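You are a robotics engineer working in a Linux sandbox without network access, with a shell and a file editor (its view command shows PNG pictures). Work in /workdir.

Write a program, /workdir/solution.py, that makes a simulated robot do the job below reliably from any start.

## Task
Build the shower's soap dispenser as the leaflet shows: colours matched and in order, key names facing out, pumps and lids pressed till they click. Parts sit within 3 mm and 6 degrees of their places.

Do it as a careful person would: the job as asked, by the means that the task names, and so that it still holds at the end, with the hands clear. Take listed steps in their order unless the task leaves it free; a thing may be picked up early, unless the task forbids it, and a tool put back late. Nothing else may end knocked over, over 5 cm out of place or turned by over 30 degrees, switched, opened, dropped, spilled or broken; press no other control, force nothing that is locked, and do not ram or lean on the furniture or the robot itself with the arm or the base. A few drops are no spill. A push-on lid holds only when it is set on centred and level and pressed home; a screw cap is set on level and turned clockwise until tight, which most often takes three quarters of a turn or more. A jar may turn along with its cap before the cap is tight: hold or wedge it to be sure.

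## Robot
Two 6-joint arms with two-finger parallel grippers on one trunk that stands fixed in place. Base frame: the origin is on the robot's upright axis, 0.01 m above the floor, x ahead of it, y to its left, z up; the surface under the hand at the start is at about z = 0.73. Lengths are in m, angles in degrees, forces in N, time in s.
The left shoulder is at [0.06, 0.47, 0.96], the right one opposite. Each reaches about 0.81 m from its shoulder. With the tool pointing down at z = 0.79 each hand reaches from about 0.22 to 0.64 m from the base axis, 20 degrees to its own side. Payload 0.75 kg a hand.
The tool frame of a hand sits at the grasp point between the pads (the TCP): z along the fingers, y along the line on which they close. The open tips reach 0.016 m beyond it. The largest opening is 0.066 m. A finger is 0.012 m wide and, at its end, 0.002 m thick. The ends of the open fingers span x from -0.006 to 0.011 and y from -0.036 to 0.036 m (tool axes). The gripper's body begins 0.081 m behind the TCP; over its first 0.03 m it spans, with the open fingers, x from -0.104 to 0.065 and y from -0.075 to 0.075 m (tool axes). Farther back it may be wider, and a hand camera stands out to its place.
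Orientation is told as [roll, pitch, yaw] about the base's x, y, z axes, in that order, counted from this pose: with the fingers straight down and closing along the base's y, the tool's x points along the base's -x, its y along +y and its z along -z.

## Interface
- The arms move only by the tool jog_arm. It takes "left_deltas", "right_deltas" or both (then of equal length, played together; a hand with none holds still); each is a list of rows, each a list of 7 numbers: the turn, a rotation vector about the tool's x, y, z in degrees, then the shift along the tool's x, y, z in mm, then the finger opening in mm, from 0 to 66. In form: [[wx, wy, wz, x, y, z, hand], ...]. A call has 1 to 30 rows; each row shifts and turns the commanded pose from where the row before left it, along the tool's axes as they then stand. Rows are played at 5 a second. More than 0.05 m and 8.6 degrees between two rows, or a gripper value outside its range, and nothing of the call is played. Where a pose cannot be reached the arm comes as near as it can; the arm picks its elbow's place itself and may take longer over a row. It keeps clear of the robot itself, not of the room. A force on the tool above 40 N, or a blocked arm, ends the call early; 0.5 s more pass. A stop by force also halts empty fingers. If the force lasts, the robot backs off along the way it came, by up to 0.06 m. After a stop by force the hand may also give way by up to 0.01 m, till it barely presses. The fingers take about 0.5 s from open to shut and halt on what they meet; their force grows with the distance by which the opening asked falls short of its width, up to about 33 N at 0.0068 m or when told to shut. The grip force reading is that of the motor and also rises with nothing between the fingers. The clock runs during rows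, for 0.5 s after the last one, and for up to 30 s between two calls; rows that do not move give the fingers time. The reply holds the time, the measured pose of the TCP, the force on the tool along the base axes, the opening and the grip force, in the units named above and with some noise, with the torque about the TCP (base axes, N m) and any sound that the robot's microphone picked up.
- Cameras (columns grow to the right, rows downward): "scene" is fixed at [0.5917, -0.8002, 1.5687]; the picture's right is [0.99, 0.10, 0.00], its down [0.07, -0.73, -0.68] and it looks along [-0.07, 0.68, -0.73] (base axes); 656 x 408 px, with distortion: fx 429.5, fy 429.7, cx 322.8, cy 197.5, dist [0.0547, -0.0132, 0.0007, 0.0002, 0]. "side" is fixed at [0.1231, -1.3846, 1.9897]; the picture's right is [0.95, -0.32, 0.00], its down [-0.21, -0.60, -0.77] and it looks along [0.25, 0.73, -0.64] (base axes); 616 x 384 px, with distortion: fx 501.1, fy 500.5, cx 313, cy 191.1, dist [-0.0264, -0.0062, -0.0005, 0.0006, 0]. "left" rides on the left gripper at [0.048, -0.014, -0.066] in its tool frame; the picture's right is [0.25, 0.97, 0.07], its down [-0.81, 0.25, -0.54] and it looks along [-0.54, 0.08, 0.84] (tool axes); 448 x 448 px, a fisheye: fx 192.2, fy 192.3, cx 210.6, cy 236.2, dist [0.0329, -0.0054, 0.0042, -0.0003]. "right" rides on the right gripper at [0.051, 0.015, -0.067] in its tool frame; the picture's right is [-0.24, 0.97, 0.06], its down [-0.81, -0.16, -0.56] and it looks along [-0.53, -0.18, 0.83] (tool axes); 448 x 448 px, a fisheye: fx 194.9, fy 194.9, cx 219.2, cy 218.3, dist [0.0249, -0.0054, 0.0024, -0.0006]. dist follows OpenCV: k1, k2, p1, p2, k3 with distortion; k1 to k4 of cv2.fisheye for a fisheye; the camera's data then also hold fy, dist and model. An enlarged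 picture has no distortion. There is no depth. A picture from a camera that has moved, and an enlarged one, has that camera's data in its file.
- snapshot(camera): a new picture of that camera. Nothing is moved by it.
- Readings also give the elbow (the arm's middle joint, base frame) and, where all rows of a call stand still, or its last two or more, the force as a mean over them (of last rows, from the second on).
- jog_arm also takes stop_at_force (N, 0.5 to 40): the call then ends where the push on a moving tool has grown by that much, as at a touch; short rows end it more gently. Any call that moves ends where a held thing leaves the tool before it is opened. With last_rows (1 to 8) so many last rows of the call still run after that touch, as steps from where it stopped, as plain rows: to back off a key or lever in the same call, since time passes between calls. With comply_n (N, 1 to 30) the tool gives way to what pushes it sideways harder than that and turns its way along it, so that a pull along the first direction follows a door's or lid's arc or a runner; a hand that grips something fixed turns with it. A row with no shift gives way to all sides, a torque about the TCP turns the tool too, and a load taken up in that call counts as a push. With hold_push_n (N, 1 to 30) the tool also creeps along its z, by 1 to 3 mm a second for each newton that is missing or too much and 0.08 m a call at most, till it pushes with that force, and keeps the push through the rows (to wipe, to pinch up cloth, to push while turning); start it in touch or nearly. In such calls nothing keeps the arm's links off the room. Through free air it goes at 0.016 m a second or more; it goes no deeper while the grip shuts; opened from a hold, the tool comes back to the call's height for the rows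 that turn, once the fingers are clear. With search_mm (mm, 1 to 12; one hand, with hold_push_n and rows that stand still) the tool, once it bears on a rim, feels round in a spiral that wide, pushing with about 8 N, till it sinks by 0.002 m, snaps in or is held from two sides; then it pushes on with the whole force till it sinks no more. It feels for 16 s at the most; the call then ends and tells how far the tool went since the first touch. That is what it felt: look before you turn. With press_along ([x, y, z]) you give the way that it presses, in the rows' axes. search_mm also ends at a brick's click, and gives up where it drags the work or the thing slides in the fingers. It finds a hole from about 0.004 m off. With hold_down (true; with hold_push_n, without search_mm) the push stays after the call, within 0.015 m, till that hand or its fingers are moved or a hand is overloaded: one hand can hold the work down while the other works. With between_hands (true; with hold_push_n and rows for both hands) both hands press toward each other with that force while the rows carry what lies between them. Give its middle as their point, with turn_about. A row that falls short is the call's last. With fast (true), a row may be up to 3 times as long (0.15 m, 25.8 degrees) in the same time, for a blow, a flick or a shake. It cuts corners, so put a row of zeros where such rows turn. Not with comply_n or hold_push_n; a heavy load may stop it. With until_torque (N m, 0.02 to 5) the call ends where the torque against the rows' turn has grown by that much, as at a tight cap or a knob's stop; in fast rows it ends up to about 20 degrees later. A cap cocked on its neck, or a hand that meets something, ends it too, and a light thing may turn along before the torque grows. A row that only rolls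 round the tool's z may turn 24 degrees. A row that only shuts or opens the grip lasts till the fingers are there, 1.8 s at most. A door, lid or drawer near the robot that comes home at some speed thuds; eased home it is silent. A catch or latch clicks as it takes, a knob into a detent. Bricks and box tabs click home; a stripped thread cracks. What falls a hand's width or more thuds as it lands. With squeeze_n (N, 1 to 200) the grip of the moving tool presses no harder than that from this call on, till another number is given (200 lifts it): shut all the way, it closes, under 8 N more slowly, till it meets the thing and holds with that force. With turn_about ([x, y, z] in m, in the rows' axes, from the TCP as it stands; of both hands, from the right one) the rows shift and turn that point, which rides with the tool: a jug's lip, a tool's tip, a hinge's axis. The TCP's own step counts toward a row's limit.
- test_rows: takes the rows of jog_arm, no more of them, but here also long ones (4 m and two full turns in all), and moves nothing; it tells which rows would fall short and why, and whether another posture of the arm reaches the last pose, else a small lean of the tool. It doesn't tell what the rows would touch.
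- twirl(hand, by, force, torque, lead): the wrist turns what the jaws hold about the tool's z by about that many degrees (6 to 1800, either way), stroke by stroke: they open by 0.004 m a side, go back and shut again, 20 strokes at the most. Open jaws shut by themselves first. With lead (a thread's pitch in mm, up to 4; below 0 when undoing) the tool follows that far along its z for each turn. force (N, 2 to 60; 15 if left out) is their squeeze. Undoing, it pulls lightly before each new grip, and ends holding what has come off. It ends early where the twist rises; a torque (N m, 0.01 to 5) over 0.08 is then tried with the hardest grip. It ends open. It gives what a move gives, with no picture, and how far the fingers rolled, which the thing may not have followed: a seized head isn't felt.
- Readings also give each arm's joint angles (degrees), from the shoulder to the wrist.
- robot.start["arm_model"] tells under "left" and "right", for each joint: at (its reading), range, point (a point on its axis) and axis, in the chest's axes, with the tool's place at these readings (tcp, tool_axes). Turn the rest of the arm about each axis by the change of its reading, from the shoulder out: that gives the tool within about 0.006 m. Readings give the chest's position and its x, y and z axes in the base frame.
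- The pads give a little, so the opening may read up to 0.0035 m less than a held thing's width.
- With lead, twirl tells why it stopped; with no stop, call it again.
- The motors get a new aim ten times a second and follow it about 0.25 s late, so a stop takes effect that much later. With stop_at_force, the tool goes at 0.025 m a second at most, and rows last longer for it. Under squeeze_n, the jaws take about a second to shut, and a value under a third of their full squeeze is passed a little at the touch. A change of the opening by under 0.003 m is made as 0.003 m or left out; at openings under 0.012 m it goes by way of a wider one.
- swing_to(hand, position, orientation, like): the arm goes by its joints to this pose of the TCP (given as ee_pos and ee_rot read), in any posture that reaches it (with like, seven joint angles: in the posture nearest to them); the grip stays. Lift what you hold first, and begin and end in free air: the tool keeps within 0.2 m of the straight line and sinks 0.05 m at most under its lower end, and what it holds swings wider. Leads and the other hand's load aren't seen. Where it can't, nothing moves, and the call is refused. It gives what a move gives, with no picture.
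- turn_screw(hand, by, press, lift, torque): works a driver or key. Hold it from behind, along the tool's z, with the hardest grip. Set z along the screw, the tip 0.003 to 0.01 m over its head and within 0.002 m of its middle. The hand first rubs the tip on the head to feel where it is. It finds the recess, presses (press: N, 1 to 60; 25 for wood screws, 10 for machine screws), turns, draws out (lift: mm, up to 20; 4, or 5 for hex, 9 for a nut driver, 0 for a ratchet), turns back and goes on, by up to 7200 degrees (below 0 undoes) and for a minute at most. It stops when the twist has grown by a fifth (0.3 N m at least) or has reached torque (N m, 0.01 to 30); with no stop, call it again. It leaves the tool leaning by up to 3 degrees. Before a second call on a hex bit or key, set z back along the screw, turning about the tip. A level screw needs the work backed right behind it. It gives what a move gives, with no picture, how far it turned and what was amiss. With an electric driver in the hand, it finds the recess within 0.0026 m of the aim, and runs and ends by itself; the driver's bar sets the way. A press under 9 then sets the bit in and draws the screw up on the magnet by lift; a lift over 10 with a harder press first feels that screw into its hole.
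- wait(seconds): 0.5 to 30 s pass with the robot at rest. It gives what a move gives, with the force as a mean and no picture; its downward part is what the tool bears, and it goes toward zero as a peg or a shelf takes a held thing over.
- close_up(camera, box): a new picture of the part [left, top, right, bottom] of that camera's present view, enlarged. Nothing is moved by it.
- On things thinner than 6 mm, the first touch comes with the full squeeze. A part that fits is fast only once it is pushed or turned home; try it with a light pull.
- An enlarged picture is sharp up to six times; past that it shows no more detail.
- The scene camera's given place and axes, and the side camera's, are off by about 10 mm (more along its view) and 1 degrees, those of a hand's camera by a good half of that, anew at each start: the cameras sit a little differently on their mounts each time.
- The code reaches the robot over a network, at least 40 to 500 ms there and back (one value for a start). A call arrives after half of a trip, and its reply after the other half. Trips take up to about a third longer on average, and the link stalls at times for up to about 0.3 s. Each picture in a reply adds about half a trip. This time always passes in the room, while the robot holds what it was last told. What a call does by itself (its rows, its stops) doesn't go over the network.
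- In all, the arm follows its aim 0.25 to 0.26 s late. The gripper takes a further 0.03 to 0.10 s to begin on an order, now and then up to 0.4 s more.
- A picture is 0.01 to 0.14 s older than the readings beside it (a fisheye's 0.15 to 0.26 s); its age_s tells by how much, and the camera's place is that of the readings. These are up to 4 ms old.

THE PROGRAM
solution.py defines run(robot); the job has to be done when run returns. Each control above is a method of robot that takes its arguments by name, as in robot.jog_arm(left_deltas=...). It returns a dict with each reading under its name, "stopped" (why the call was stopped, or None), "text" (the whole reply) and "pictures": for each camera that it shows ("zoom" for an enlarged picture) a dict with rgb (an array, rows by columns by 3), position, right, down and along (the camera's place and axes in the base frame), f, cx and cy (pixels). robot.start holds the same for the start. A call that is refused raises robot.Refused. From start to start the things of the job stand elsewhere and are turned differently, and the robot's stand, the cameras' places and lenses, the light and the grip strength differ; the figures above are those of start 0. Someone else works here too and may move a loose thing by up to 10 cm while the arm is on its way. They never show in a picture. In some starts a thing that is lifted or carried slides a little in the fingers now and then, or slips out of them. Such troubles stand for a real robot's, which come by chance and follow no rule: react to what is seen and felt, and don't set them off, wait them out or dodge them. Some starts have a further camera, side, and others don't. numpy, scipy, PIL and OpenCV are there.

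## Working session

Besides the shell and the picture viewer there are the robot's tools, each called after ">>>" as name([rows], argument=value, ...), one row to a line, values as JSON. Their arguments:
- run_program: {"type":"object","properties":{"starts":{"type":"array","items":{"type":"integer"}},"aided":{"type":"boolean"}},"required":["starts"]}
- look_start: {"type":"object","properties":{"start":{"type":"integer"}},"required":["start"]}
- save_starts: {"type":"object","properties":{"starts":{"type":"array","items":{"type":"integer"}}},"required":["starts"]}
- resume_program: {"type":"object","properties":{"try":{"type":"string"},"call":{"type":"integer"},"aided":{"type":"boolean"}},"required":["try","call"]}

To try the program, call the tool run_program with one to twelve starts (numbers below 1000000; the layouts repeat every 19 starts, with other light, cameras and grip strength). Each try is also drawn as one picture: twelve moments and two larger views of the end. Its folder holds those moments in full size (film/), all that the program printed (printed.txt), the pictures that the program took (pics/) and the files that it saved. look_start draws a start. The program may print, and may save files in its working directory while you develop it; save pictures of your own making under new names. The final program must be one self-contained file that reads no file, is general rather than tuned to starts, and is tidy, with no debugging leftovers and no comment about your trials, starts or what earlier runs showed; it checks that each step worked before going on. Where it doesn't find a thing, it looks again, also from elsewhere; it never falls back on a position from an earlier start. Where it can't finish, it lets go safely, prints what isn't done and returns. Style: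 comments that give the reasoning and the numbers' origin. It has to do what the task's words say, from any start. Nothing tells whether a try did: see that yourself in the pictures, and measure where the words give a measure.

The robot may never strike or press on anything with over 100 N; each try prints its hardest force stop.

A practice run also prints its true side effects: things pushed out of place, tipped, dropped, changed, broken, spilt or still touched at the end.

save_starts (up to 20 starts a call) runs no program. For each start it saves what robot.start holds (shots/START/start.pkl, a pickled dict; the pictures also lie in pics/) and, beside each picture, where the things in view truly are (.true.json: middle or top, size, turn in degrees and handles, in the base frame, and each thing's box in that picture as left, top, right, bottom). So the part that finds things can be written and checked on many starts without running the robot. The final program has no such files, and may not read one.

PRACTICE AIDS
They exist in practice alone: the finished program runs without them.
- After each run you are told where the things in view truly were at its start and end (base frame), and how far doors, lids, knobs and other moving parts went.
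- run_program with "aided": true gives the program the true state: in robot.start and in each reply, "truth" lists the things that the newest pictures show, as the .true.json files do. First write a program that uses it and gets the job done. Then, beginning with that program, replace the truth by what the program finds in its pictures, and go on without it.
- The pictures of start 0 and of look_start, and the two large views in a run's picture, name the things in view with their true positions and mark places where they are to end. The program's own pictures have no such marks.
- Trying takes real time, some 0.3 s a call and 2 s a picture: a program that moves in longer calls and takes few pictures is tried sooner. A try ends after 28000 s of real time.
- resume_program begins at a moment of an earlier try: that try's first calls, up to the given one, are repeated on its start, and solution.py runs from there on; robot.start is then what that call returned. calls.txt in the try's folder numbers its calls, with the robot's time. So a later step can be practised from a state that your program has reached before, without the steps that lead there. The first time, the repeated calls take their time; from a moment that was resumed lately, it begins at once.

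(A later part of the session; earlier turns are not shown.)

```bash
cd /workdir && cat src/e_kin.py src/f_arm.py src/g_room.py
```

```text
# ---------------------------------------------------------------- the arms' geometry
# Waist, shoulder, elbow, forearm roll, wrist, tool roll: each joint's axis and the link that follows
# it along z, from robot.start["arm_model"]. Shoulder and elbow read CRANK off these straight links.
AXES = (EZ, EY, EY, EZ, EY, EZ)
LINKS = (0, 0.30586, 0.3, 0, 0, 0.19975)
CRANK = np.array([0, 11.23, -11.23, 0, 0, 0]) * DEG


def link_poses(joints):
    """The pose of each link's far end, seen from the shoulder; the last one is the tool's."""
    poses = [np.eye(4)]
    for axis, length, angles in zip(AXES, LINKS, np.moveaxis(joints, -1, 0)):
        poses.append(poses[-1] @ spin(axis, angles) @ frame(place=EZ * length))
    return poses[1:]


def joints_for(tools):
    """Joint angles for tool poses, with the elbow up; out of reach the elbow comes out straight."""
    _, upper, fore, _, _, hand = LINKS
    x, y, z = np.moveaxis(carry(tools, -hand * EZ), -1, 0)
    elbow = np.arccos(np.clip((x * x + y * y + z * z - upper ** 2 - fore ** 2) / (2 * upper * fore), -1, 1))
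    waist = np.arctan2(y, x)
    shoulder = np.arctan2(np.hypot(x, y), z) - np.arctan2(fore * np.sin(elbow), upper + fore * np.cos(elbow))
    rest = spin(EY, -shoulder - elbow) @ spin(EZ, -waist) @ tools
    return np.stack([waist, shoulder, elbow, np.arctan2(rest[..., 1, 2], rest[..., 0, 2]),
                     np.arccos(rest[..., 2, 2].clip(-1, 1)), np.arctan2(rest[..., 2, 1], -rest[..., 2, 0])], axis=-1)


def jacobian(joints, point=np.zeros(3)):
    """How the tool turns (rows 0 to 2) and a point of it moves (rows 3 to 5) with each joint."""
    poses = link_poses(joints)
    axes = [pose[:3, :3] @ axis for pose, axis in zip(poses, AXES)]
    pivots = [np.zeros(3)] + [pose[:3, 3] for pose in poses[:-1]]
    return np.hstack([axes, np.cross(axes, carry(poses[-1], point) - pivots)]).T


def finger_balls():
    """A finger: a triangle that tapers to its tip; y counts from the gripping face (mm, from outlines)."""
    stations = np.array([(-81, -20, 20, 8, 28), (-50, -25, 26, 8, 27), (-20, -16, 18, 4, 19), (0, -9, 13, 0, 9),
                         (16, -3, 8, 0, 3)])
    balls = []
    for z in (-72, -58, -45, -32, -21, -12, -5, 1, 6, 9.5, 12.5, 14.5):
        left, right, inner, outer = (np.interp(z, stations[:, 0], column) for column in stations.T[1:])
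        half = (outer - inner) / 2
        balls.append(fill((left, inner, z - half), (right, outer, z + half)))
    return np.vstack(balls) * MM


FINGER = finger_balls()
# Rail, motor, the block on top of the hand with its bracket, and the wrist, in the tool frame (mm).
HAND = np.vstack([fill((-40, -76, -108), (33, 76, -80)), fill((-40, -26, -150), (28, 26, -104)),
                  fill((-114, -23, -139), (-64, 23, -94), 14), fill((-70, -16, -137), (-36, 16, -108)),
                  fill((-28, -28, -228), (28, 28, -135))]) * MM
LIMB = fill((-32, -32, -330), (32, 32, 0)) * MM
TIP = np.array([2.5, 0, 16]) * MM       # the middle between the fingertips
WIDEST = 66 * MM
PADS = 1.6 * MM                         # a grip reads this much under the width of what it holds


# ---------------------------------------------------------------- moving an arm

FINGERS_DOWN = np.diag([-1.0, 1, -1])
STIFFNESS = np.array([43, 215, 205, 78, 90, 10])        # N m per radian that a joint is held off its aim
HOVER = 45 * MM                                         # the hand comes down and leaves straight over this height


def play(joints):
    """How far each joint's aim lies from the joint against sag, and how much farther against friction.

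    Both were measured by moving the joints to and fro; they grow with the weight (N m) that they bear.
    """
    elbow = 3.75 * np.sin(joints[1] + joints[2])
    shoulder = elbow + 5.9 * np.sin(joints[1])
    sag = np.array([0, -0.2 - 0.145 * shoulder, -0.2 * elbow, 0, 0.13, 0])
    friction = np.array([0.27, 0.25 + 0.07 * shoulder, 0.5, 0.17, 0.16, 0.2])
    return sag * DEG, friction * DEG


def lifted(tools, heights):
    """The tool raised by these heights; where the fingers lean, they first slide off the part along its faces."""
    closing = tools[..., :3, 1]
    aside = -closing * [1, 1, 0] * closing[..., 2:]
    return np.array([shift(height * EZ + min(height, 15 * MM) * aside) @ tools for height in heights])


class Arm:
    """One arm with its camera. Joints and poses are the true ones: the readings with their errors taken out."""

    def __init__(self, robot, side):
        self.robot, self.side, self.heard = robot, side, ""
        self.mirror = np.array([-1, 1, 1, -1, 1, -1] if side == "left" else [1] * 6)
        self.shoulder = shift(np.add(robot.start["arm_model"][side]["point"][1], robot.start["chest position"]).round(3))
        self.read(robot.start)
        # The readings' errors stay the same through a start: the arm's stand, the joints' zeros and the
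        # camera's mount. What these leave unexplained at one place is the drift.
        self.stand = Unknown(self.shoulder, 1, 4)
        self.zeros = [Unknown(np.eye(4), axis * 3, 0) for axis in AXES]
        told = inverse(self.shoulder @ link_poses(self.reading)[-1]) @ View(robot.start["pictures"][side]).pose
        self.mount = Unknown(told, 0.5, 4)
        self.forget_drift()
        self.aim = self.reading         # the joints that were last commanded
        self.leaning = np.zeros(6)      # the way that each joint last moved
        self.trim = np.zeros(6)         # what play() was last seen to miss
        self.opening, self.held = WIDEST, None

    def forget_drift(self, likely=np.eye(4)):
        self.drift = Unknown(likely, 0.15, 0.7)

    def read(self, reply):
        """Take in a reply. Joints read to 0.1 degrees only, so the finer tool position refines them."""
        def value(name):
            return np.array(reply[f"{self.side}_{name}"], float)
        joints = np.delete(value("joint angles"), 2) * self.mirror * DEG + CRANK
        tool = self.shoulder @ link_poses(joints)[-1]
        axes = Rotation.from_euler("xyz", value("ee_rot") * DEG).as_matrix() @ FINGERS_DOWN
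        error = np.r_[turn_vector(axes @ tool[:3, :3].T), value("ee_pos") - tool[:3, 3], np.zeros(6)]
        noise = np.array([0.04 * DEG] * 3 + [0.1 * MM] * 3 + [0.04 * DEG] * 6)
        slopes = np.vstack([jacobian(joints), np.eye(6)])
        self.reading = joints + np.linalg.lstsq(slopes / noise[:, None], error / noise, rcond=None)[0]
        self.width, self.force, self.text = float(value("grip_width")), value("wrist_force"), reply["text"]
        self.heard += "".join(line for line in self.text.splitlines() if line.startswith("heard"))
        [print("TEXT", line) for line in self.text.splitlines() if line and not line.startswith(("left", "right", "chest", "clock", "stops so far"))]  #DEV

    @property
    def offsets(self):
        return np.array([zero.offset[:3] @ axis for zero, axis in zip(self.zeros, AXES)])

    @property
    def joints(self):
        return self.reading + self.offsets

    @property
    def chain(self):
        links = zip(map(spin, AXES, self.reading), self.zeros, rise(LINKS))
        return [self.stand, *itertools.chain(*links), self.drift]

    @property
    def tool(self):
        return self.tool_at(self.joints)

    def tool_at(self, joints):
        return self.stand.pose @ link_poses(joints)[-1] @ self.drift.pose

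    def solve(self, tools):
        return joints_for(inverse(self.stand.pose) @ tools @ inverse(self.drift.pose))

    def margin(self, joints):
        """Degrees left to the joints' ends, where a straight elbow or wrist (they steer badly) counts as an end."""
        low, high = np.array([[-110, -60, 12, -170, 10, -170], [110, 81.2, 150, 170, 123, 170]])
        readings = (joints - self.offsets) / DEG
        return np.minimum(readings - low, high - readings).min(-1)

    def balls(self, joints, opening, load=None, camera=True):
        """The arm as balls in the room; load is a shape with its pose in the tool frame."""
        finger = FINGER + [0, opening / 2, 0, 0]
        hand = [finger, finger * [1, -1, 1, 1], HAND]
        if camera:      # a 16 mm cube behind the lens, on a stalk from the rail
            body = np.r_[carry(self.mount.pose, -9 * MM * EZ), 16 * MM]
            hand.append(np.linspace(body, [30 * MM, body[1], -90 * MM, 10 * MM], 3))
        if load:
            hand.append(carry_balls(load[1], fill(*load[0].bounds)))
        poses = self.stand.pose @ link_poses(joints)
        parts = zip(poses[[5, 2, 1]], (np.vstack(hand), LIMB, LIMB))
        return np.concatenate([carry_balls(pose, balls) for pose, balls in parts], axis=-2)

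    @property
    def load(self):
        return self.held and (self.held.shape, product(self.held.chain[-2:]))

    def command(self, aims, **options):
        """Play one row for each of these aims."""
        while True:
            poses = link_poses(np.array([self.aim, *aims]))[-1]
            steps = difference(poses[:-1], poses[1:]) / np.repeat([DEG, MM], 3)
            long = np.flatnonzero((norm(steps[:, :3]) > 8.4) | (norm(steps[:, 3:]) > 49))     # the limits of a row
            if not len(long):
                break
            aims = np.insert(aims, long, (np.array([self.aim, *aims])[long] + np.array(aims)[long]) / 2, axis=0)
        rows = np.c_[steps, np.full(len(steps), self.opening / MM)].round(4).tolist()
        for first in range(0, len(rows), 30):
            reply = self.robot.jog_arm(**{f"{self.side}_deltas": rows[first:first + 30]}, **options)
            self.read(reply)
            self.aim = aims[:first + 30][-1]
            if reply["stopped"] or "out of reach" in self.text:
                self.aim = self.reading + play(self.reading)[0]
                self.fix_aim()
                raise Trouble(f"the {self.side} arm was stopped: {reply['stopped'] or 'out of reach'}")

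    def fix_aim(self):
        """Rows count from the commanded pose, which no reading tells; a swing on the spot sets it."""
        aim = self.reading + play(self.reading)[0]
        tool = self.shoulder @ link_poses(aim)[-1]
        angles = Rotation.from_matrix(tool[:3, :3] @ FINGERS_DOWN).as_euler("xyz") / DEG
        like = np.insert((aim - CRANK) * self.mirror / DEG, 2, 0)
        with contextlib.suppress(self.robot.Refused):
            self.read(self.robot.swing_to(hand=self.side, position=tool[:3, 3].tolist(), orientation=angles.tolist(),
                                          like=like.tolist()))
            self.aim, self.leaning, self.trim = aim, np.zeros(6), np.zeros(6)

    def aim_for(self, joints):
        sag, friction = play(joints)
        return joints - self.offsets + sag + self.leaning * friction + self.trim

    def follow(self, path, free=True):
        """Move through these joints, a row each, with each joint led by its friction.

        In free air, what the arm then misses its goal by is made up for in the next move.
        """
        aims, last = [], self.joints
        for joints in path:
            moving = abs(joints - last) > 0.02 * DEG
            self.leaning = np.where(moving, np.sign(joints - last), self.leaning)
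            if not aims:
                aims.append(self.aim_for(last))
            aims.append(self.aim_for(joints))
            last = np.where(moving, joints, last)
        self.command(aims + aims[-1:])      # the still row lets the fisheye's late picture catch up
        if free:
            self.trim = (self.trim + 0.4 * (path[-1] - self.joints)).clip(-1.5 * DEG, 1.5 * DEG)

    def line(self, tool, step=8 * MM, free=True):
        """Move the tool straight to a pose nearby, by step a row."""
        start = self.tool
        way = difference(start, tool)
        count = int(max(norm(way[3:]) / step, norm(way[:3]) / (3 * DEG))) + 1
        shares = np.arange(1, count + 1) / count
        path = self.solve(np.array([start @ frame(turn(way[:3] * share), way[3:] * share) for share in shares]))
        if self.margin(path).min() < -5 or abs(np.diff([self.joints, *path], axis=0)).max() > 20 * DEG:
            raise Trouble(f"the {self.side} arm cannot go straight on from here")
        self.follow(path, free)

    def reach(self, tool, within, point=np.zeros(3)):
        """Move straight to a pose and correct till a point of the tool is that near it, or twice that in height.

        The robot follows a commanded turn only to about 0.3 degrees, so that much of it is left alone.
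        """
        if norm(difference(self.tool, tool) / np.repeat([3 * DEG, 6 * MM], 3)) > 1:
            self.line(tool)
        for _ in range(6):
            now = self.tool
            miss, twist = carry(tool, point) - carry(now, point), turn_vector(tool @ inverse(now))
            if norm(miss * [1, 1, 0.5]) < within and norm(twist) < 0.8 * DEG:
                return
            twist *= max(0.0, 1 - 0.3 * DEG / (norm(twist) + 1e-9))
            self.follow([self.solve(frame(turn(twist), carry(tool, point)) @ shift(-carry(now, point)) @ now)])

    def lift(self):
        """Raise the hand clear of where it has gripped or set down, as far as the arm reaches."""
        path = self.solve(lifted(self.tool, np.linspace(0, HOVER, 7)))
        self.follow(path[:1 + np.cumprod(self.margin(path[1:]) > -5).sum()])

    def grip(self, opening):
        """Move the fingers, with the joints' aims slack so that the jolt does not set them sliding."""
        self.leaning, self.trim = np.zeros(6), np.zeros(6)
        self.opening = float(np.clip(opening, 0, WIDEST))
        self.command([self.aim_for(self.joints)] * 5)


# ---------------------------------------------------------------- what is where

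TALLEST = 0.11      # a tank standing on the table, with 2 cm to spare


class Room:
    """The robot's knowledge of its surroundings, with the means to look at them and to move among them."""

    def __init__(self, robot):
        self.robot, self.random = robot, np.random.default_rng(0)
        self.arms = {side: Arm(robot, side) for side in ("left", "right")}
        self.fixed = {name: Unknown(View(picture).pose, 1, 12)
                      for name, picture in robot.start["pictures"].items() if name not in self.arms}
        self.base, self.leaflet, self.order, self.parts, self.lost = None, None, None, [], []
        self.table, self.scale, self.shapes, self.casts = 0.74, 1.0, {}, {}
        self.platform = Thing(Shape().box((-300, -650, 790), (185, 650, 836)), np.eye(4))
        # Till the table is surveyed, the arms keep above the dispenser's posts and short of the leaflet.
        self.fence = Thing(Shape().box((200, -900, 700), (900, 900, 960)).box((740, -900, 700), (900, 900, 1050)),
                           np.eye(4))

    @property
    def things(self):
        return [thing for thing in (self.base, self.leaflet, self.platform, *self.parts) if thing]

    @property
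    def loose(self):
        return [part for part in self.parts if not part.seated]

    def but(self, thing):
        return [other for other in self.things if other is not thing]

    def lacking(self, colour):
        """The kinds of this colour that have not been found, once for each piece."""
        kinds = [kind for kind in KINDS if colour in kind.colours]
        kinds = [kind for kind in kinds for _ in range(1 if kind.name == "bar" else 3 // len(kind.colours))]
        for part in self.parts:
            if part.colour == colour:
                kinds.remove(part.kind)
        return kinds

    def other(self, arm):
        return next(other for other in self.arms.values() if other is not arm)

    # -------- looking

    def lens(self, camera, picture=None):
        """The camera's view as it stands now; without a new picture it only serves to tell what would show."""
        balls = np.vstack([arm.balls(arm.joints, arm.width, camera=side != camera) for side, arm in self.arms.items()])
        if camera in self.arms:
            chain = self.arms[camera].chain + [self.arms[camera].mount]
        else:
            chain = [self.fixed[camera], Unknown(np.eye(4), 0.03, 0.1)]
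        return View(picture or self.robot.start["pictures"][camera], camera, chain, balls + [0, 0, 0, 1.5 * MM])

    def take(self, camera, points=None):
        """A new picture, enlarged round those of the points that lie in it."""
        box = points is not None and self.lens(camera).box_round(points)
        if box:
            return self.lens(camera, self.robot.close_up(camera=camera, box=box)["pictures"]["zoom"])
        return self.lens(camera, self.robot.snapshot(camera=camera)["pictures"][camera])

    def take_all(self):
        return [self.take(camera) for camera in [*self.arms, *self.fixed]]

    def sightings(self, views, things):
        sightings = [Sighting(view, thing, self.things) for view in views for thing in things]
        return [sighting for sighting in sightings if len(sighting.points) > 5]

    # -------- moving

    def clearance(self, balls, ignore=(), most=0.04, table=True):
        """The gap between each set of balls and the table or the nearest thing, up to `most`."""
        centres, radii = balls[..., :3].reshape(-1, 3), balls[..., 3].ravel()
        gaps = np.minimum(centres[:, 2] - table * self.table - radii, most)
        for thing in self.things + [self.fence]:
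            if not thing.holder and thing not in ignore:
                corners = thing.corners(most)
                near = np.flatnonzero(centres[:, 2] - radii < corners[:, 2].max())
                for axis in (1, 0):
                    outside = abs(centres[near, axis] - corners[:, axis].mean()) - np.ptp(corners[:, axis]) / 2
                    near = near[outside < radii[near]]
                distances = thing.shape.distance(carry(inverse(thing.pose), centres[near]))
                gaps[near] = np.minimum(gaps[near], distances - radii[near])
        return gaps.reshape(balls.shape[:-1]).min(-1, initial=most)

    def gaps(self, arm, joints):
        """The clearance of an arm as it is now, with what it holds, in each of these postures."""
        balls = arm.balls(joints, max(arm.width, arm.opening), arm.load)
        other = self.other(arm)
        mine, theirs = balls[:, ::3], other.balls(other.joints, WIDEST)[::3]
        apart = KDTree(theirs[:, :3]).query(mine[..., :3], distance_upper_bound=0.15)[0].min(1)
        from_own_stand = norm((arm.tool_at(joints) - arm.shoulder)[:, :2, 3])
        return np.min([self.clearance(balls), apart - 0.1, from_own_stand - 0.15], axis=0)

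    def leg(self, arm, start, end, needed):
        """Rows from one posture straight to another, shorter where the room is tight; None if it is blocked."""
        sweeps = norm(np.diff(arm.balls(np.linspace(start, end, 5), arm.width, arm.load)[..., :3], axis=0))
        length = sweeps.max(1).sum()
        for spacing in (40 * MM, 8 * MM):
            postures = np.linspace(start, end, int(length / spacing) + 3)
            gaps = self.gaps(arm, postures)
            if (gaps < needed(postures)).any():
                return None
        # The joints lag unequally, which bends the way by up to half a row's length.
        change = abs(end - start)
        rows = np.maximum(length / gaps.clip(6 * MM, 35 * MM), change.sum() / (7 * DEG)) / (len(postures) - 1)
        rows = np.r_[0, np.cumsum(np.maximum(rows[1:], rows[:-1]))]
        shares = np.interp(np.linspace(0, rows[-1], int(rows[-1]) + 2)[1:], rows, np.linspace(0, 1, len(rows)))
        return start + shares[:, None] * (end - start)

    def route(self, arm, ends, room):
        """Rows between two postures that keep `room` from all things, but for the way out of and into tight ends."""
        end_gaps, end_places = self.gaps(arm, ends), arm.tool_at(ends)[:, :3, 3]
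        # The hand does not dip on its way, and a load stays over the table, where it can be found if it slips out.
        least = np.minimum(end_places.min(0) - 0.02, [0.3 if arm.held else -1, -1, self.table + TALLEST])

        def needed(postures):
            places = arm.tool_at(postures)[:, :3, 3]
            gaps = np.minimum(room, (end_gaps - 1.5 * MM + cdist(places, end_places) * room / 0.15).min(1))
            return np.where((places > least).all(1), gaps, np.inf)

        rows = self.leg(arm, *ends, needed)
        if rows is not None:
            return list(rows)
        # Stopovers: postures between the ends, drawn up and back and jumbled, and straight above the ends.
        between = ends[0] + self.random.uniform(-0.3, 1.3, (160, 1)).clip(0, 1) * (ends[1] - ends[0])
        jumble = self.random.normal([0, -22, 5, 0, 0, 0], [12, 15, 20, 20, 20, 20], (160, 6)) * DEG
        above = arm.solve(rise([[0.02], [0.04], [0.08], [0.12], [0.18]]) @ arm.tool_at(ends)).reshape(-1, 6)
        stops = np.vstack([above, between + jumble * self.random.uniform(0.1, 1.5, (160, 1))])
        stops = np.vstack([ends, stops[(arm.margin(stops) > 0) & (self.gaps(arm, stops) > needed(stops))]])
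        levers = stops * [0.5, 0.5, 0.4, 0.15, 0.2, 0.1]       # about how far each joint swings the hand
        lengths, legs = cdist(levers, levers) + 0.02, {}
        while len(legs) < 400:
            before = dijkstra(lengths, indices=1, return_predecessors=True)[1]
            if before[0] < 0:
                break
            here, rows = 0, []
            while here != 1:
                pair = here, before[here]
                if pair not in legs:
                    legs[pair] = self.leg(arm, *stops[list(pair)], needed)
                if legs[pair] is None:
                    lengths[pair] = lengths[pair[::-1]] = np.inf
                    break
                here = pair[1]
                rows.extend(legs[pair])
            else:
                return rows
        return None

    def raised(self, arm, joints):
        """The posture straight above this one in which the hand, with its load, passes over any loose part."""
        balls = arm.balls(joints, WIDEST, arm.load)
        height = max(0.0, self.table + TALLEST - (balls[:, 2] - balls[:, 3]).min())
        postures = np.vstack([arm.solve(rise(np.linspace(height, 0, 7)[:-1]) @ arm.tool_at(joints)), joints])
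        margins, gaps = arm.margin(postures), self.gaps(arm, postures)
        return postures[((margins >= min(margins[-1], 0)) & (gaps >= min(gaps[-1], 0.02))).argmax()]

    def travel(self, arm, goal):
        """Go round all known things to a posture: up, across and down, since loose parts may have been moved."""
        stops, rows = np.array([arm.joints, self.raised(arm, arm.joints), self.raised(arm, goal), goal]), []
        for ends in (stops[:2], stops[1:3], stops[2:]):
            way = next(filter(None, (self.route(arm, ends, room * MM) for room in (25, 15, 8))), None)
            if not way:
                raise Trouble(f"there is no free way for the {arm.side} arm")
            rows += way
        arm.forget_drift()
        arm.fix_aim()
        arm.follow(rows)

    def park(self, arm):
        """Draw the arm back out of the other's way, to where it hides least of the table from the fixed cameras."""
        inward = -np.sign(arm.shoulder[1, 3])
        goals = np.array([[25 * inward, -30, 100, 0, 60, 0], [45 * inward, -30, 100, 0, 60, 0],
                          [25 * inward, -45, 130, 0, 50, 0]]) * DEG
        spots = lattice(0.2, 0.04) * [1, 2, 0] + [0.5, 0.15, 0.8]
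        hidden = [sum(behind_balls(camera.prior[:3, 3], spots, balls).mean() for camera in self.fixed.values())
                  for balls in arm.balls(goals, WIDEST)]
        if abs(arm.joints - goals).max(1).min() > 8 * DEG:
            self.travel(arm, goals[np.argmin(np.add(hidden, [0, 0.05, 0.1]))])

    def park_both(self):
        for arm in self.arms.values():
            self.park(arm)

    def viewpoints(self, arm, target, nearest, farthest):
        """Free postures in which the arm's camera sees the target past the fingers."""
        count = 4000
        slant = spin(EZ, self.random.uniform(0, 2 * np.pi, count)) @ spin(EY, self.random.uniform(115, 180, count) * DEG)
        roll = spin(EZ, self.random.uniform(0, 2 * np.pi, count))
        back = rise(-self.random.uniform(nearest, farthest, count))
        # The fingers hide the picture's lower half, so the target goes 25 degrees above its centre.
        postures = arm.solve(shift(target) @ slant @ roll @ back @ spin(EX, -25 * DEG) @ inverse(arm.mount.pose))
        postures = postures[(arm.margin(postures) > 8) & (abs(postures[:, [3, 5]]).max(1) < 110 * DEG)][:300]
        return postures[self.gaps(arm, postures) > 0.03] if len(postures) else postures

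    def look_from_best(self, arm, points, distances, merit, balls=np.zeros((0, 4))):
        """Bring a hand's camera to where it sees most of the points; merit rates the directions to it from them."""
        postures = self.viewpoints(arm, points.mean(0), *distances)
        if len(postures):
            cameras = arm.tool_at(postures) @ arm.mount.pose
            things, picture = [thing for thing in self.things if not thing.holder], self.robot.start["pictures"][arm.side]
            shares = np.array([View(picture, arm.side, [pose], balls).shows(points, things).mean() for pose in cameras])
            rays = cameras[:, :3, 3] - points.mean(0)
            merits = shares * merit(unit(rays)) / np.sqrt(norm(rays)) - 0.1 * norm(postures[:, [3, 5]])
            self.travel(arm, postures[merits.argmax()])
```

```bash
cd /workdir && cat src/h_calib.py src/j_plan.py; cat dev/wrap.py dev/x5.py dev/x7.py dev/t45.py
```

```text
# ---------------------------------------------------------------- calibration on the dispenser's base

def lock_on(room, view, degrees):
    """Turn a view whose direction is off by up to so many degrees until the base fits it; returns how well."""
    base, step = room.base, 4 * MM
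    ray = base.middle - view.eye
    across = unit(np.cross(ray, view.pose[:3, 1]))
    offsets = lattice(norm(ray) * degrees * DEG + 15 * MM, step, across, np.cross(unit(ray), across))
    poses = [shift(base.middle + depth * unit(ray)) @ spin(unit(ray), roll * DEG) @ shift(-base.middle) @ base.pose
             for roll in np.arange(-degrees, degrees + 1, 2) for depth in np.array([-2, 0, 2]) * degrees * MM]
    seen = sweep([view], base.shape, poses, offsets, step)[0][1]
    loose = Unknown(inverse(view.pose) @ base.pose @ inverse(seen) @ view.pose, degrees, 4 * degrees)
    view.chain = view.chain + [loose]
    sightings = room.sightings([view], [base])
    fit(sightings, [loose], (6, 4, 2.5, 0))
    view.chain[-1] = Unknown(np.eye(4), 0.02, 0.1)
    view.chain[-1].move(np.r_[difference(np.eye(4), loose.pose), 0])
    return quality(sightings)


def find_base(room):
    """Look for the base with each camera in turn, then from other places. It faces the robot, give or take 40 degrees."""
    shape = base_shape()
    spots = lattice(0.5, 0.1) + [0.5, 0, room.table]
    elsewhere = (overlook(room, np.array([0.5, y, room.table + 0.1])).camera for y in (0.15, -0.1, 0.35, 0, 0.25, -0.3))
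    for camera in itertools.chain(room.fixed, room.arms, elsewhere, room.fixed):
        view = room.take(camera)
        shown = spots[(abs(spots[:, 0] - 0.5) < 0.25) & view.shows(spots + DECK * MM * EZ)]
        poses = (shift(shown)[:, None] @ spin(EZ, np.arange(-130, -49, 5) * DEG)).reshape(-1, 4, 4)
        for _, pose in sweep([view], shape, poses, lattice(0.072, 6 * MM), 6 * MM)[:3]:
            base = Thing(shape, pose)
            close = room.take(camera, base.hull(0.07))
            poses = pose @ spin(EZ, np.arange(-6, 7, 1.5) * DEG)
            base.believe(sweep([close], shape, poses, lattice(0.09, 3 * MM), 3 * MM)[0][1], 4, 20, 0.03)
            sighting = Sighting(close, base)
            fit([sighting], [base.place], (6, 4, 2.5, 0))
            print("base", camera, round(quality([sighting]), 2), round(sighting.share, 2), base.pose[:3, 3].round(3))  #DEV
            if quality([sighting]) > 0.6 and sighting.share > 0.6:
                upright = shift(base.pose[:3, 3]) @ spin(EZ, np.arctan2(base.pose[1, 0], base.pose[0, 0]))
                base.believe(upright, (0, 0, 5), 30, 0.03, about=upright)
                return base
    raise Trouble("the dispenser's base is nowhere to be seen")


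def calibrate(room):
    """Find the errors of both arms and all cameras, and the base's pose and scale, from views of the base."""
    base, sightings, wide = room.base, [], []
    # No loose part stands higher than a tank, and the leaflet stands behind the base.
    unseen = Shape().box((-900, -260, 0), (900, 500, 110)).box((-900, 200, 0), (900, 500, 300))
    room.fence = Thing(unseen.box((-160, -40, 0), (160, 40, 225)), base.pose)

    def add(camera, degrees):
        view = room.take(camera, base.hull(0.006 * degrees))
        match = lock_on(room, view, degrees)
        if match < 0.65: print("lock", camera, round(match, 2), (view.chain[-1].offset[:6] / np.repeat([DEG, MM], 3)).round(1))  #DEV
        if match < 0.55:
            return False
        sightings.extend(room.sightings([view], [base]))
        fit(sightings, unknowns(sightings), (3, 0))
        return True

    room.fixed = {camera: pose for camera, pose in room.fixed.items() if add(camera, 4)}
    for side, arm in room.arms.items():
        postures, visited, good = room.viewpoints(arm, carry(base.pose, 0.06 * EZ), 0.26, 0.5), [], 0
        while good < 7:
            if len(visited) > 12 or not len(postures):
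                raise Trouble(f"the {side} hand's camera does not make out the base")
            # Begin with the most ordinary posture, then go on to the one least like those so far.
            novelty = cdist(postures, visited).min(1) if good else -cdist(postures, postures).mean(1)
            visited.append(postures[novelty.argmax()])
            postures = np.delete(postures, novelty.argmax(), axis=0)
            room.travel(arm, visited[-1])
            good += add(side, 8 if good < 3 else 4)
            wide.append(room.take(side))
        room.park(arm)
    room.scale = 1 + base.place.offset[6]
    base.place.allow(0, 0)
    room.base = Thing(base.shape.scaled(room.scale), base.pose / [room.scale, room.scale, room.scale, 1])
    room.shapes = {name: shape.scaled(room.scale) for name, shape in part_shapes().items()}
    room.table = room.base.pose[2, 3]
    return sightings, wide


def adjust(room, sightings):
    """Refine the calibration with the parts, which lie level with the base all over the table; then fix it."""
    for part in room.parts:
        part.believe(rise(room.table - part.hull(0.0)[:, 2].min()) @ part.pose, (0, 0, 3 * part.turnable), (5, 5, 0.1))
        sightings, part.views = sightings + room.sightings(part.views, [part]), []
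    fit(sightings, unknowns(sightings), (12, 6, 3, 0))
    print("adjust", round(quality(sightings), 2), np.round(sorted(quality([s]) for s in sightings if s.detail.sum() > 30)[:6], 2), [a.stand.offset.round(3) for a in room.arms.values()])  #DEV
    for unknown in unknowns(sightings):
        unknown.allow(0, 0)


def unknowns(sightings):
    """The poses that are still free to move in these sightings."""
    links = [link for sighting in sightings for link in sighting.chain + sighting.view.chain]
    return [link for link in links if isinstance(link, Unknown) and link.spread.any()]


# ---------------------------------------------------------------- choosing grips and stopovers

SPARE = 10 * MM         # the fingers open this much wider than the part
# Costs: of one more pick and place, of a grasp that is worth avoiding, and of what cannot be done.
TRIP, AWKWARD, HOPELESS = 2, 3, 60


@dataclasses.dataclass
class Move:
    """One pick and place."""
    arm: Arm
    grasp: np.ndarray   # the tool's pose in the part's frame
    width: float
    flaw: float         # above zero for a makeshift grasp
    goal: np.ndarray    # the part's pose afterwards


def seat_of(room, kind, station):
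    """The pose in which a part belongs at a station: -1 is the left one, 1 the right one."""
    return room.base.pose @ shift(np.array([station * PITCH, *kind.seat]) * room.scale * MM)


def open_stations(room, kind):
    return [station for station in ([0] if kind.name == "bar" else [-1, 0, 1])
            if not any(part.seated and part.kind is kind and norm((part.pose - seat_of(room, kind, station))[:3, 3]) < 0.01
                       for part in room.parts)]


@contextlib.contextmanager
def supposing(part, pose):
    """Think of a part as lying elsewhere."""
    kept = part.holder, part.place, part.rest
    part.holder = None
    part.believe(pose)
    yield
    part.holder, part.place, part.rest = kept


def grasps_of(kind, holds, scale):
    """Tool poses in a part's frame, from all round each hold's axis, and the widths that they grip."""
    grasps, widths = [], []
    for height, width, axis, bite in holds:
        approach = EX if axis[2] else -EZ
        for sign in (1,) if kind.round and not axis[2] else (1, -1):
            upright = frame(np.column_stack([np.cross(sign * axis, approach), sign * axis, approach]))
            tilts = spin(EY, np.arange(0, 1 if axis[2] else 360, 10) * DEG)
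            grasps.extend(rise(height * scale * MM) @ upright @ tilts @ shift(bite * MM * EZ - TIP))
            widths += [width * scale * MM] * len(tilts)
    return np.array(grasps), np.array(widths)


class Planner:
    """Rates the ways to grip one part and to bring it somewhere."""

    def __init__(self, room, part, ignore=(), holds=None):
        self.room, self.part, self.ignore, self.arms = room, part, [part, *ignore], list(room.arms.values())
        self.turns = spin(EZ, np.arange(0, 360, part.kind.repeats) * DEG)
        self.grasps, self.widths = grasps_of(part.kind, holds or part.kind.holds, room.scale)
        self.flaws = np.zeros(len(self.grasps))
        if part.holder:     # the grip as it really is comes last
            self.add([inverse(part.holder.load[1])], part.holder.width + PADS, part.flaw)

    def add(self, grasps, widths, flaws):
        self.grasps, self.widths = np.concatenate([self.grasps, grasps]), np.r_[self.widths, widths]
        self.flaws = np.r_[self.flaws, flaws]

    def rate(self, arm, tools, widths, rough=False):
        """The cost of gripping in each of these tool poses. A rough one leaves out what the hand would meet."""
        room, costs = self.room, np.full(len(tools), np.inf)
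        # The fingers have to close nearly level to come down on both sides of the part.
        able = (abs(tools[:, 2, 1]) < 0.5) & (tools[:, 2, 2] < 3 * (tools[:, 2, 3] - room.table) - 0.2)
        joints = arm.solve(lifted(tools[able], [0, HOVER / 2, HOVER]))
        margin = arm.margin(joints).min(0)
        # Best are joints far from their ends, a wrist that is little twisted and a hand that points down.
        awkward = (1 - margin / 25).clip(0) ** 2 + 0.1 * norm(joints[0][:, [3, 5]]) ** 2 + 1 + tools[able, 2, 2]
        costs[able] = np.where(margin > 0, awkward + 3 * abs(tools[able, 2, 1]), np.inf)
        for width in () if rough else set(widths[able][margin > 0]):
            balls = np.hstack(arm.balls(joints[:, (margin > 0) & (widths[able] == width)], min(width + SPARE, WIDEST)))
            # The fingertips are steered by sight; the bulky rest of the hand is known less well.
            fine = balls[0, :, 3] < 5 * MM
            tips, rest = (room.clearance(balls[:, chosen], self.ignore, 0.012) for chosen in (fine, ~fine))
            tight = 2 * (1 - tips / (4 * MM)).clip(0) ** 2 + 3 * (1 - rest / (12 * MM)) ** 2
            # The balls are a few millimetres too large, so as a last resort they may overlap a thing by that much.
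            overlap = -np.minimum(tips, rest + MM) / MM
            costs[np.isfinite(costs) & (widths == width)] += tight + (overlap > 0) * (10 + 5 * overlap)
        return costs

    def stances(self, arm, pose, rough=False):
        """For each grasp of the part at a pose, the cost of the best way to stand the arm, and that tool pose."""
        tools = pose @ self.turns @ self.grasps[:, None]
        costs = self.rate(arm, tools.reshape(-1, 4, 4), self.widths.repeat(len(self.turns)), rough)
        best = np.arange(len(tools)), costs.reshape(len(tools), -1).argmin(1)
        return costs.reshape(len(tools), -1)[best].clip(0, HOPELESS), tools[best]

    def costs(self, pose, rough=False):
        """The cost of each grasp at a pose, for one arm and then for the other."""
        return np.concatenate([self.stances(arm, pose, rough)[0] for arm in self.arms])

    def improvise(self, arm, height, width, axis, bite):
        """Add grasps of a hold that are askew, off its middle or with the very tips; they only serve for carrying."""
        part, random, size = self.part, self.room.random, np.ptp(self.part.shape.bounds, axis=0)
        tries = random.uniform(-1, 1, (20000, 5))
        for jitter in (0.08, 0.04, 0.02, 0):     # each round varies the best of the round before
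            yaw, lean, tilt, slide, back = tries.T
            grips = spin(EZ, yaw * np.pi) @ spin(EX, lean * 30 * DEG) @ spin(EY, np.pi + tilt * 80 * DEG)
            grips = rise(height * self.room.scale * MM) @ frame(part.pose[:3, :3].T) @ grips
            grips[:, size.argmax(), 3] += slide * (size.max() - np.median(size)) / 4
            grasps = grips @ rise((bite - abs(back) * (1.6 * bite - 4.5)) * MM) @ shift(-TIP)
            askew = np.arccos(abs(grips[:, :3, 1] @ carry(self.turns, axis).T).max(1).clip(0, 1)) / (20 * DEG)
            flaws = np.where(askew < 2, 0.5 + askew ** 2 + slide ** 2 / 2 + back ** 2, np.inf)
            # Askew, the part needs more room between the pads, which are about 15 mm wide there.
            widths = (width * self.room.scale + 5 * np.round(askew)) * MM
            able = np.flatnonzero(flaws + self.rate(arm, part.pose @ grasps, widths, rough=True) < HOPELESS)[:250]
            costs = flaws[able] + self.rate(arm, part.pose @ grasps[able], widths[able])
            best = able[costs.argsort()]
            tries = random.normal(tries[best[:15]], jitter * np.array([0.6, 2, 1, 3, 3]), (100, len(best[:15]), 5))
            tries = tries.reshape(-1, 5).clip(-1, 1)
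        best = best[:sum(costs < HOPELESS):10][:3]
        self.add(grasps[best], widths[best], flaws[best])

    def picks(self):
        """The cost of each grasp of the part where it is now."""
        if self.part.holder:
            costs = np.full((2, len(self.grasps)), float(HOPELESS))
            costs[self.arms.index(self.part.holder), -1] = 0
            return costs.ravel()
        costs = self.costs(self.part.pose)
        if costs.min() > AWKWARD:
            for arm, hold in itertools.product(self.arms, self.part.kind.holds):
                self.improvise(arm, *hold)
            costs = self.costs(self.part.pose)
        return costs + np.tile(self.flaws, 2)

    def stopovers(self, count):
        """Poses in which the part could be set down on free spots of the table, and how cramped each is."""
        room, part = self.room, self.part
        usual = min(abs(part.pose[2, 2] - np.cos(np.array([0, part.kind.tumbles[0]]) * DEG))) < 0.2
        rests = resting_poses(part.kind, part.shape, [0, part.kind.tumbles[0]] if usual else part.kind.tumbles, 360)
        x, y, yaw = room.random.uniform((-0.5, -0.17, 0), (0.5, 0.17, 2 * np.pi), (10 * count, 3)).T
        poses = shift(np.c_[x, y, 0 * x]) @ spin(EZ, yaw) @ rests[room.random.integers(len(rests), size=len(x))]
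        # The table ends 0.21 m before the base; what can roll stays farther from that edge.
        edge = np.where(part.kind.round & (abs(poses[:, 2, 2]) < 0.9), -0.13, -0.18)
        poses = room.base.pose @ poses[carry(poses, part.shape.bounds)[..., 1].min(1) > edge]
        reaches = cdist(poses[:, :2, 3], [arm.shoulder[:2, 3] for arm in self.arms])
        free = room.clearance(carry_balls(poses, fill(*part.shape.bounds)), [part], 0.07, table=False)
        # Half of them as near to both arms as can be, for handing a part across.
        able = np.flatnonzero((free > 0.015) & (reaches.min(1) < 0.65))
        chosen = np.r_[able[:count // 2], able[reaches[able].max(1).argsort()[:count // 2]]]
        return poses[chosen], 1.5 * (1 - free[chosen] / 0.07) ** 2

    def plan(self, goal, aside=False):
        """The first move of the easiest way to a pose, by stopovers if need be or asked for; None if there is none."""
        part, poses, tolls, exact = self.part, [self.part.pose, goal], [0, 0], {0, 1}
        costs = [self.picks(), self.costs(goal) + HOPELESS * np.tile(self.flaws > 0, 2)]
        if aside or min(costs[0] + costs[1]) > min(costs[0]) + min(costs[1]) + TRIP:
            for pose, toll in zip(*self.stopovers(300 if part.turnable else 100)):
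                x, y, _ = carry(inverse(self.room.base.pose), pose[:3, 3])
                if not (aside and (abs(x) < 0.25 and y > 0 or norm(pose[:3, 3] - part.middle) < 0.1)):
                    poses, tolls, costs = poses + [pose], tolls + [toll], costs + [self.costs(pose, rough=True)]
        count = len(self.grasps)
        costs = np.array(costs)
        links = np.array([(row + costs).min(1) for row in costs])
        if aside:
            links[1, 0] = HOPELESS
        while True:
            totals, after = dijkstra(links + tolls + TRIP, indices=1, return_predecessors=True)
            if totals[0] > HOPELESS:
                return None
            way = [after[0]]
            while way[-1] != 1:
                way.append(after[way[-1]])
            if exact.issuperset(way):
                side, grip = divmod((costs[0] + costs[way[0]]).argmin(), count)
                print("plan", part, round(totals[0], 1), "moves", len(way), self.arms[side].side, "grip", grip, costs[[0, way[0]], side * count + grip].round(1))  #DEV
                grasp = inverse(part.pose) @ self.stances(self.arms[side], part.pose)[1][grip]
                return Move(self.arms[side], grasp, self.widths[grip], self.flaws[grip], poses[way[0]])
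            for node in set(way) - exact:
                costs[node] = self.costs(poses[node])
                links[node] = links[:, node] = (costs[node] + costs).min(1)
                exact.add(node)


def effort(room, part, ignore=()):
    """The cost of the easiest plain grasp of a part where it lies."""
    return Planner(room, part, ignore).costs(part.pose).min()


def next_pair(room, kind, stations):
    """The part and the station to do next: of the easiest way to share out the parts, the hardest piece."""
    parts = [part for part in room.loose if part.kind is kind]
    planner = Planner(room, parts[0], parts)
    picks = [planner.costs(part.pose) for part in parts]
    seats = {station: planner.costs(seat_of(room, kind, station)) for station in stations}

    def costs(order):
        return [min(min(pick + seats[station]), min(pick) + min(seats[station]) + TRIP)
                + 1000 * (part.colour in SOAPS and part.colour != room.order[station + 1])
                for part, pick, station in zip(parts, picks, order)]

    order = min(itertools.permutations(stations), key=lambda order: sum(costs(order)))
    # A part that has stayed on the dispenser after a setback would be in the others' way.
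    return max(zip(parts, order), key=lambda pair: (pair[0].hull(0.0)[:, 2].min() > room.table + 0.02, min(seats[pair[1]])))


def in_the_way(room, part, seat):
    """Loose parts to be moved first: those that hinder the grasp of this one, and those that it would shut in."""
    others = [other for other in room.loose if other is not part]
    with supposing(part, seat):
        shut_in = [other for other in others
                   if norm(other.middle - part.middle) < 0.3 and effort(room, other, others) > AWKWARD]
    for hard in [part, *shut_in]:
        near = {other for other in room.loose if other is not hard and norm(other.middle - hard.middle) < 0.2}

        def cost(ignore):
            return Planner(room, hard, ignore).picks().min()

        plain = cost(())
        alone = cost(near) if plain > AWKWARD else plain
        if plain > alone + TRIP + 0.5:
            yield from [other for other in others if other in near and cost(near - {other}) > alone + 1]
        if hard is not part:
            yield hard


# ---- dev wrapper
import pickle as _pk, time as _tm, traceback as _tb, io as _io, zlib as _zl
np.set_printoptions(suppress=True, linewidth=200, legacy='1.25')
class _Rec:
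    def __init__(s, robot):
        s._r = robot; s.start = robot.start; s.Refused = robot.Refused; s._f = open('log.pkl', 'wb'); s._put('start', {}, robot.start); s.n = 0; s.wall = 0; s.truth = robot.start.get('truth'); s.clock = 0
    def _put(s, name, kw, r):
        if isinstance(r, dict):
            r = dict(r); r['pictures'] = {c: dict(p, rgb=cv2.imencode('.png', np.ascontiguousarray(p['rgb']), [cv2.IMWRITE_PNG_COMPRESSION, 1])[1]) for c, p in r.get('pictures', {}).items()}
        _pk.dump((name, kw, r), s._f); s._f.flush()
    def __getattr__(s, name):
        def call(**kw):
            t = _tm.time(); s.n += 1
            try: r = getattr(s._r, name)(**kw)
            except s.Refused as e:
                s._put(name, kw, str(e)); print('REFUSED', name, e); raise
            s.wall += _tm.time() - t; s._put(name, kw, r); s.truth = r.get('truth') or s.truth; s.clock = r.get('clock', s.clock)
            return r
        return call
def keep(obj, robot, tag=''):
    class P(_pk.Pickler):
        def persistent_id(s, o):
            if o is robot: return 'robot'
            if isinstance(o, Kind): return 'kind ' + o.name
            if isinstance(o, type) and globals().get(o.__name__) is o and o.__module__ == Kind.__module__: return 'class ' + o.__name__
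    f = _io.BytesIO(); P(f).dump((obj, robot.start, robot.n)); open('state_%d%s.z' % (robot.n, tag), 'wb').write(_zl.compress(f.getvalue(), 1))
def restore(path, robot):
    class U(_pk.Unpickler):
        def persistent_load(s, k):
            if k == 'robot': return robot
            a, b = k.split()
            return next(x for x in KINDS if x.name == b) if a == 'kind' else globals()[b]
    obj, robot.start, robot.n = U(_io.BytesIO(_zl.decompress(open(path, 'rb').read()))).load()
    return obj
def show(name,views,ss):
    ims=[]
    for v in views:
        im=v.rgb.copy()
        for s in ss:
            if s.view is v:
                s.search(4); e,w=s.misfit(0)
                for p,k in zip(s.pixels,w): cv2.circle(im,tuple(int(x) for x in np.round(p*16)),16,(0,255,0) if k>.2 else (255,0,0),-1,cv2.LINE_AA,4)
        ims.append(cv2.resize(im,(int(im.shape[1]*448/im.shape[0]),448)))
    cv2.imwrite('d%04d_%s.jpg'%(_rec.n,name),np.hstack(ims)[...,::-1])
def fmt(d): return (d[:6]/np.repeat([DEG,MM],3)).round(1)
_run = run
def run(robot):
    global _rec
    _rec = r = _Rec(robot); t = _tm.time()
    try: _run(r)
    finally:
        import resource
        print('calls', r.n, 'wall %.0f in calls %.0f cpu %.0f clock %.0f MB %d' % (_tm.time() - t, r.wall, _tm.process_time(), r.clock, resource.getrusage(0).ru_maxrss / 1000))
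import builtins as _b
_out = open('out.txt', 'w')
def print(*a, **k):
    _b.print(_rec.n, *a, **k, file=_out, flush=True)
    if a and str(a[0]).startswith(('calls', 'Not done', 'Done', '!')): _b.print(*a, **k)
def _init(room,robot):
    r=restore(open('/workdir/dev/state.txt').read().strip(),robot)
    for arm in r.arms.values(): arm.heard=""
    room.lost=[]; room.__dict__.update(r.__dict__)
Room.__init__=_init
def survey(room): pass
_cmd=Arm.command; _drops={}
def _command(self,aims,**o):
    rng=np.random.default_rng(int(abs(self.reading.sum())*1e7)%2**31)
    if self.held and self.opening==0 and len(aims)>6 and abs(aims[-1]-aims[0]).max()>3*DEG and rng.random()<0.07 and self.held not in _drops and len(_drops)<6:
        _drops[self.held]=1; k=rng.integers(3,len(aims))
        _cmd(self,aims[:k]); self.opening=min(self.width+.008,WIDEST); _cmd(self,[self.aim]*4); self.opening=0; _cmd(self,[self.aim]*3)
        self.fix_aim(); raise Trouble(f"EMULATED slip of {self.held} at {(carry(inverse(_room.base.pose),self.held.middle)/MM).round()}")
    _cmd(self,aims,**o)
Arm.command=_command
_build=build
def build(room):
    global _room
    _room=room; _build(room)
# t45.py run state stop colour: replay from a state and draw the votes of each TableMap
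from replay import *
d,n0,stop,colour=sys.argv[1],int(sys.argv[2]),int(sys.argv[3]),sys.argv[4]
r=load_run(globals(),d)
for _ in range(n0): next(r.it)
room=restore(f'/workdir/runs/{d}/state_{n0}.z',r); r.stop=stop; _room=room
ims=[]; fp=TableMap.find_parts
def find_parts(s,thorough):
    v=s.votes(colour).reshape(s.size); b=cv2.GaussianBlur(v,(0,0),2); P(r.n,len(s.views),v.max().round(2),b.max().round(2),(carry(inverse(room.base.pose),s.cells[b.argmax()])/MM).round())
    ims.append(cv2.resize(np.uint8(255*np.dstack([v,v,(sum(s.weights).reshape(s.size)<100)*.6]))[::-1],None,fx=3,fy=3,interpolation=0)); ims.append(cv2.resize(s.views[0 if len(s.views)<6 else 3].rgb,(465,465))); fp(s,thorough)
TableMap.find_parts=find_parts
try: build(room)
except End as e: P(e)
cv2.imwrite('/workdir/pics/a1.png',np.vstack([np.hstack([a,cv2.resize(b,(a.shape[0],)*2)]) for a,b in zip(ims[::2],ims[1::2])])[...,::-1])
```

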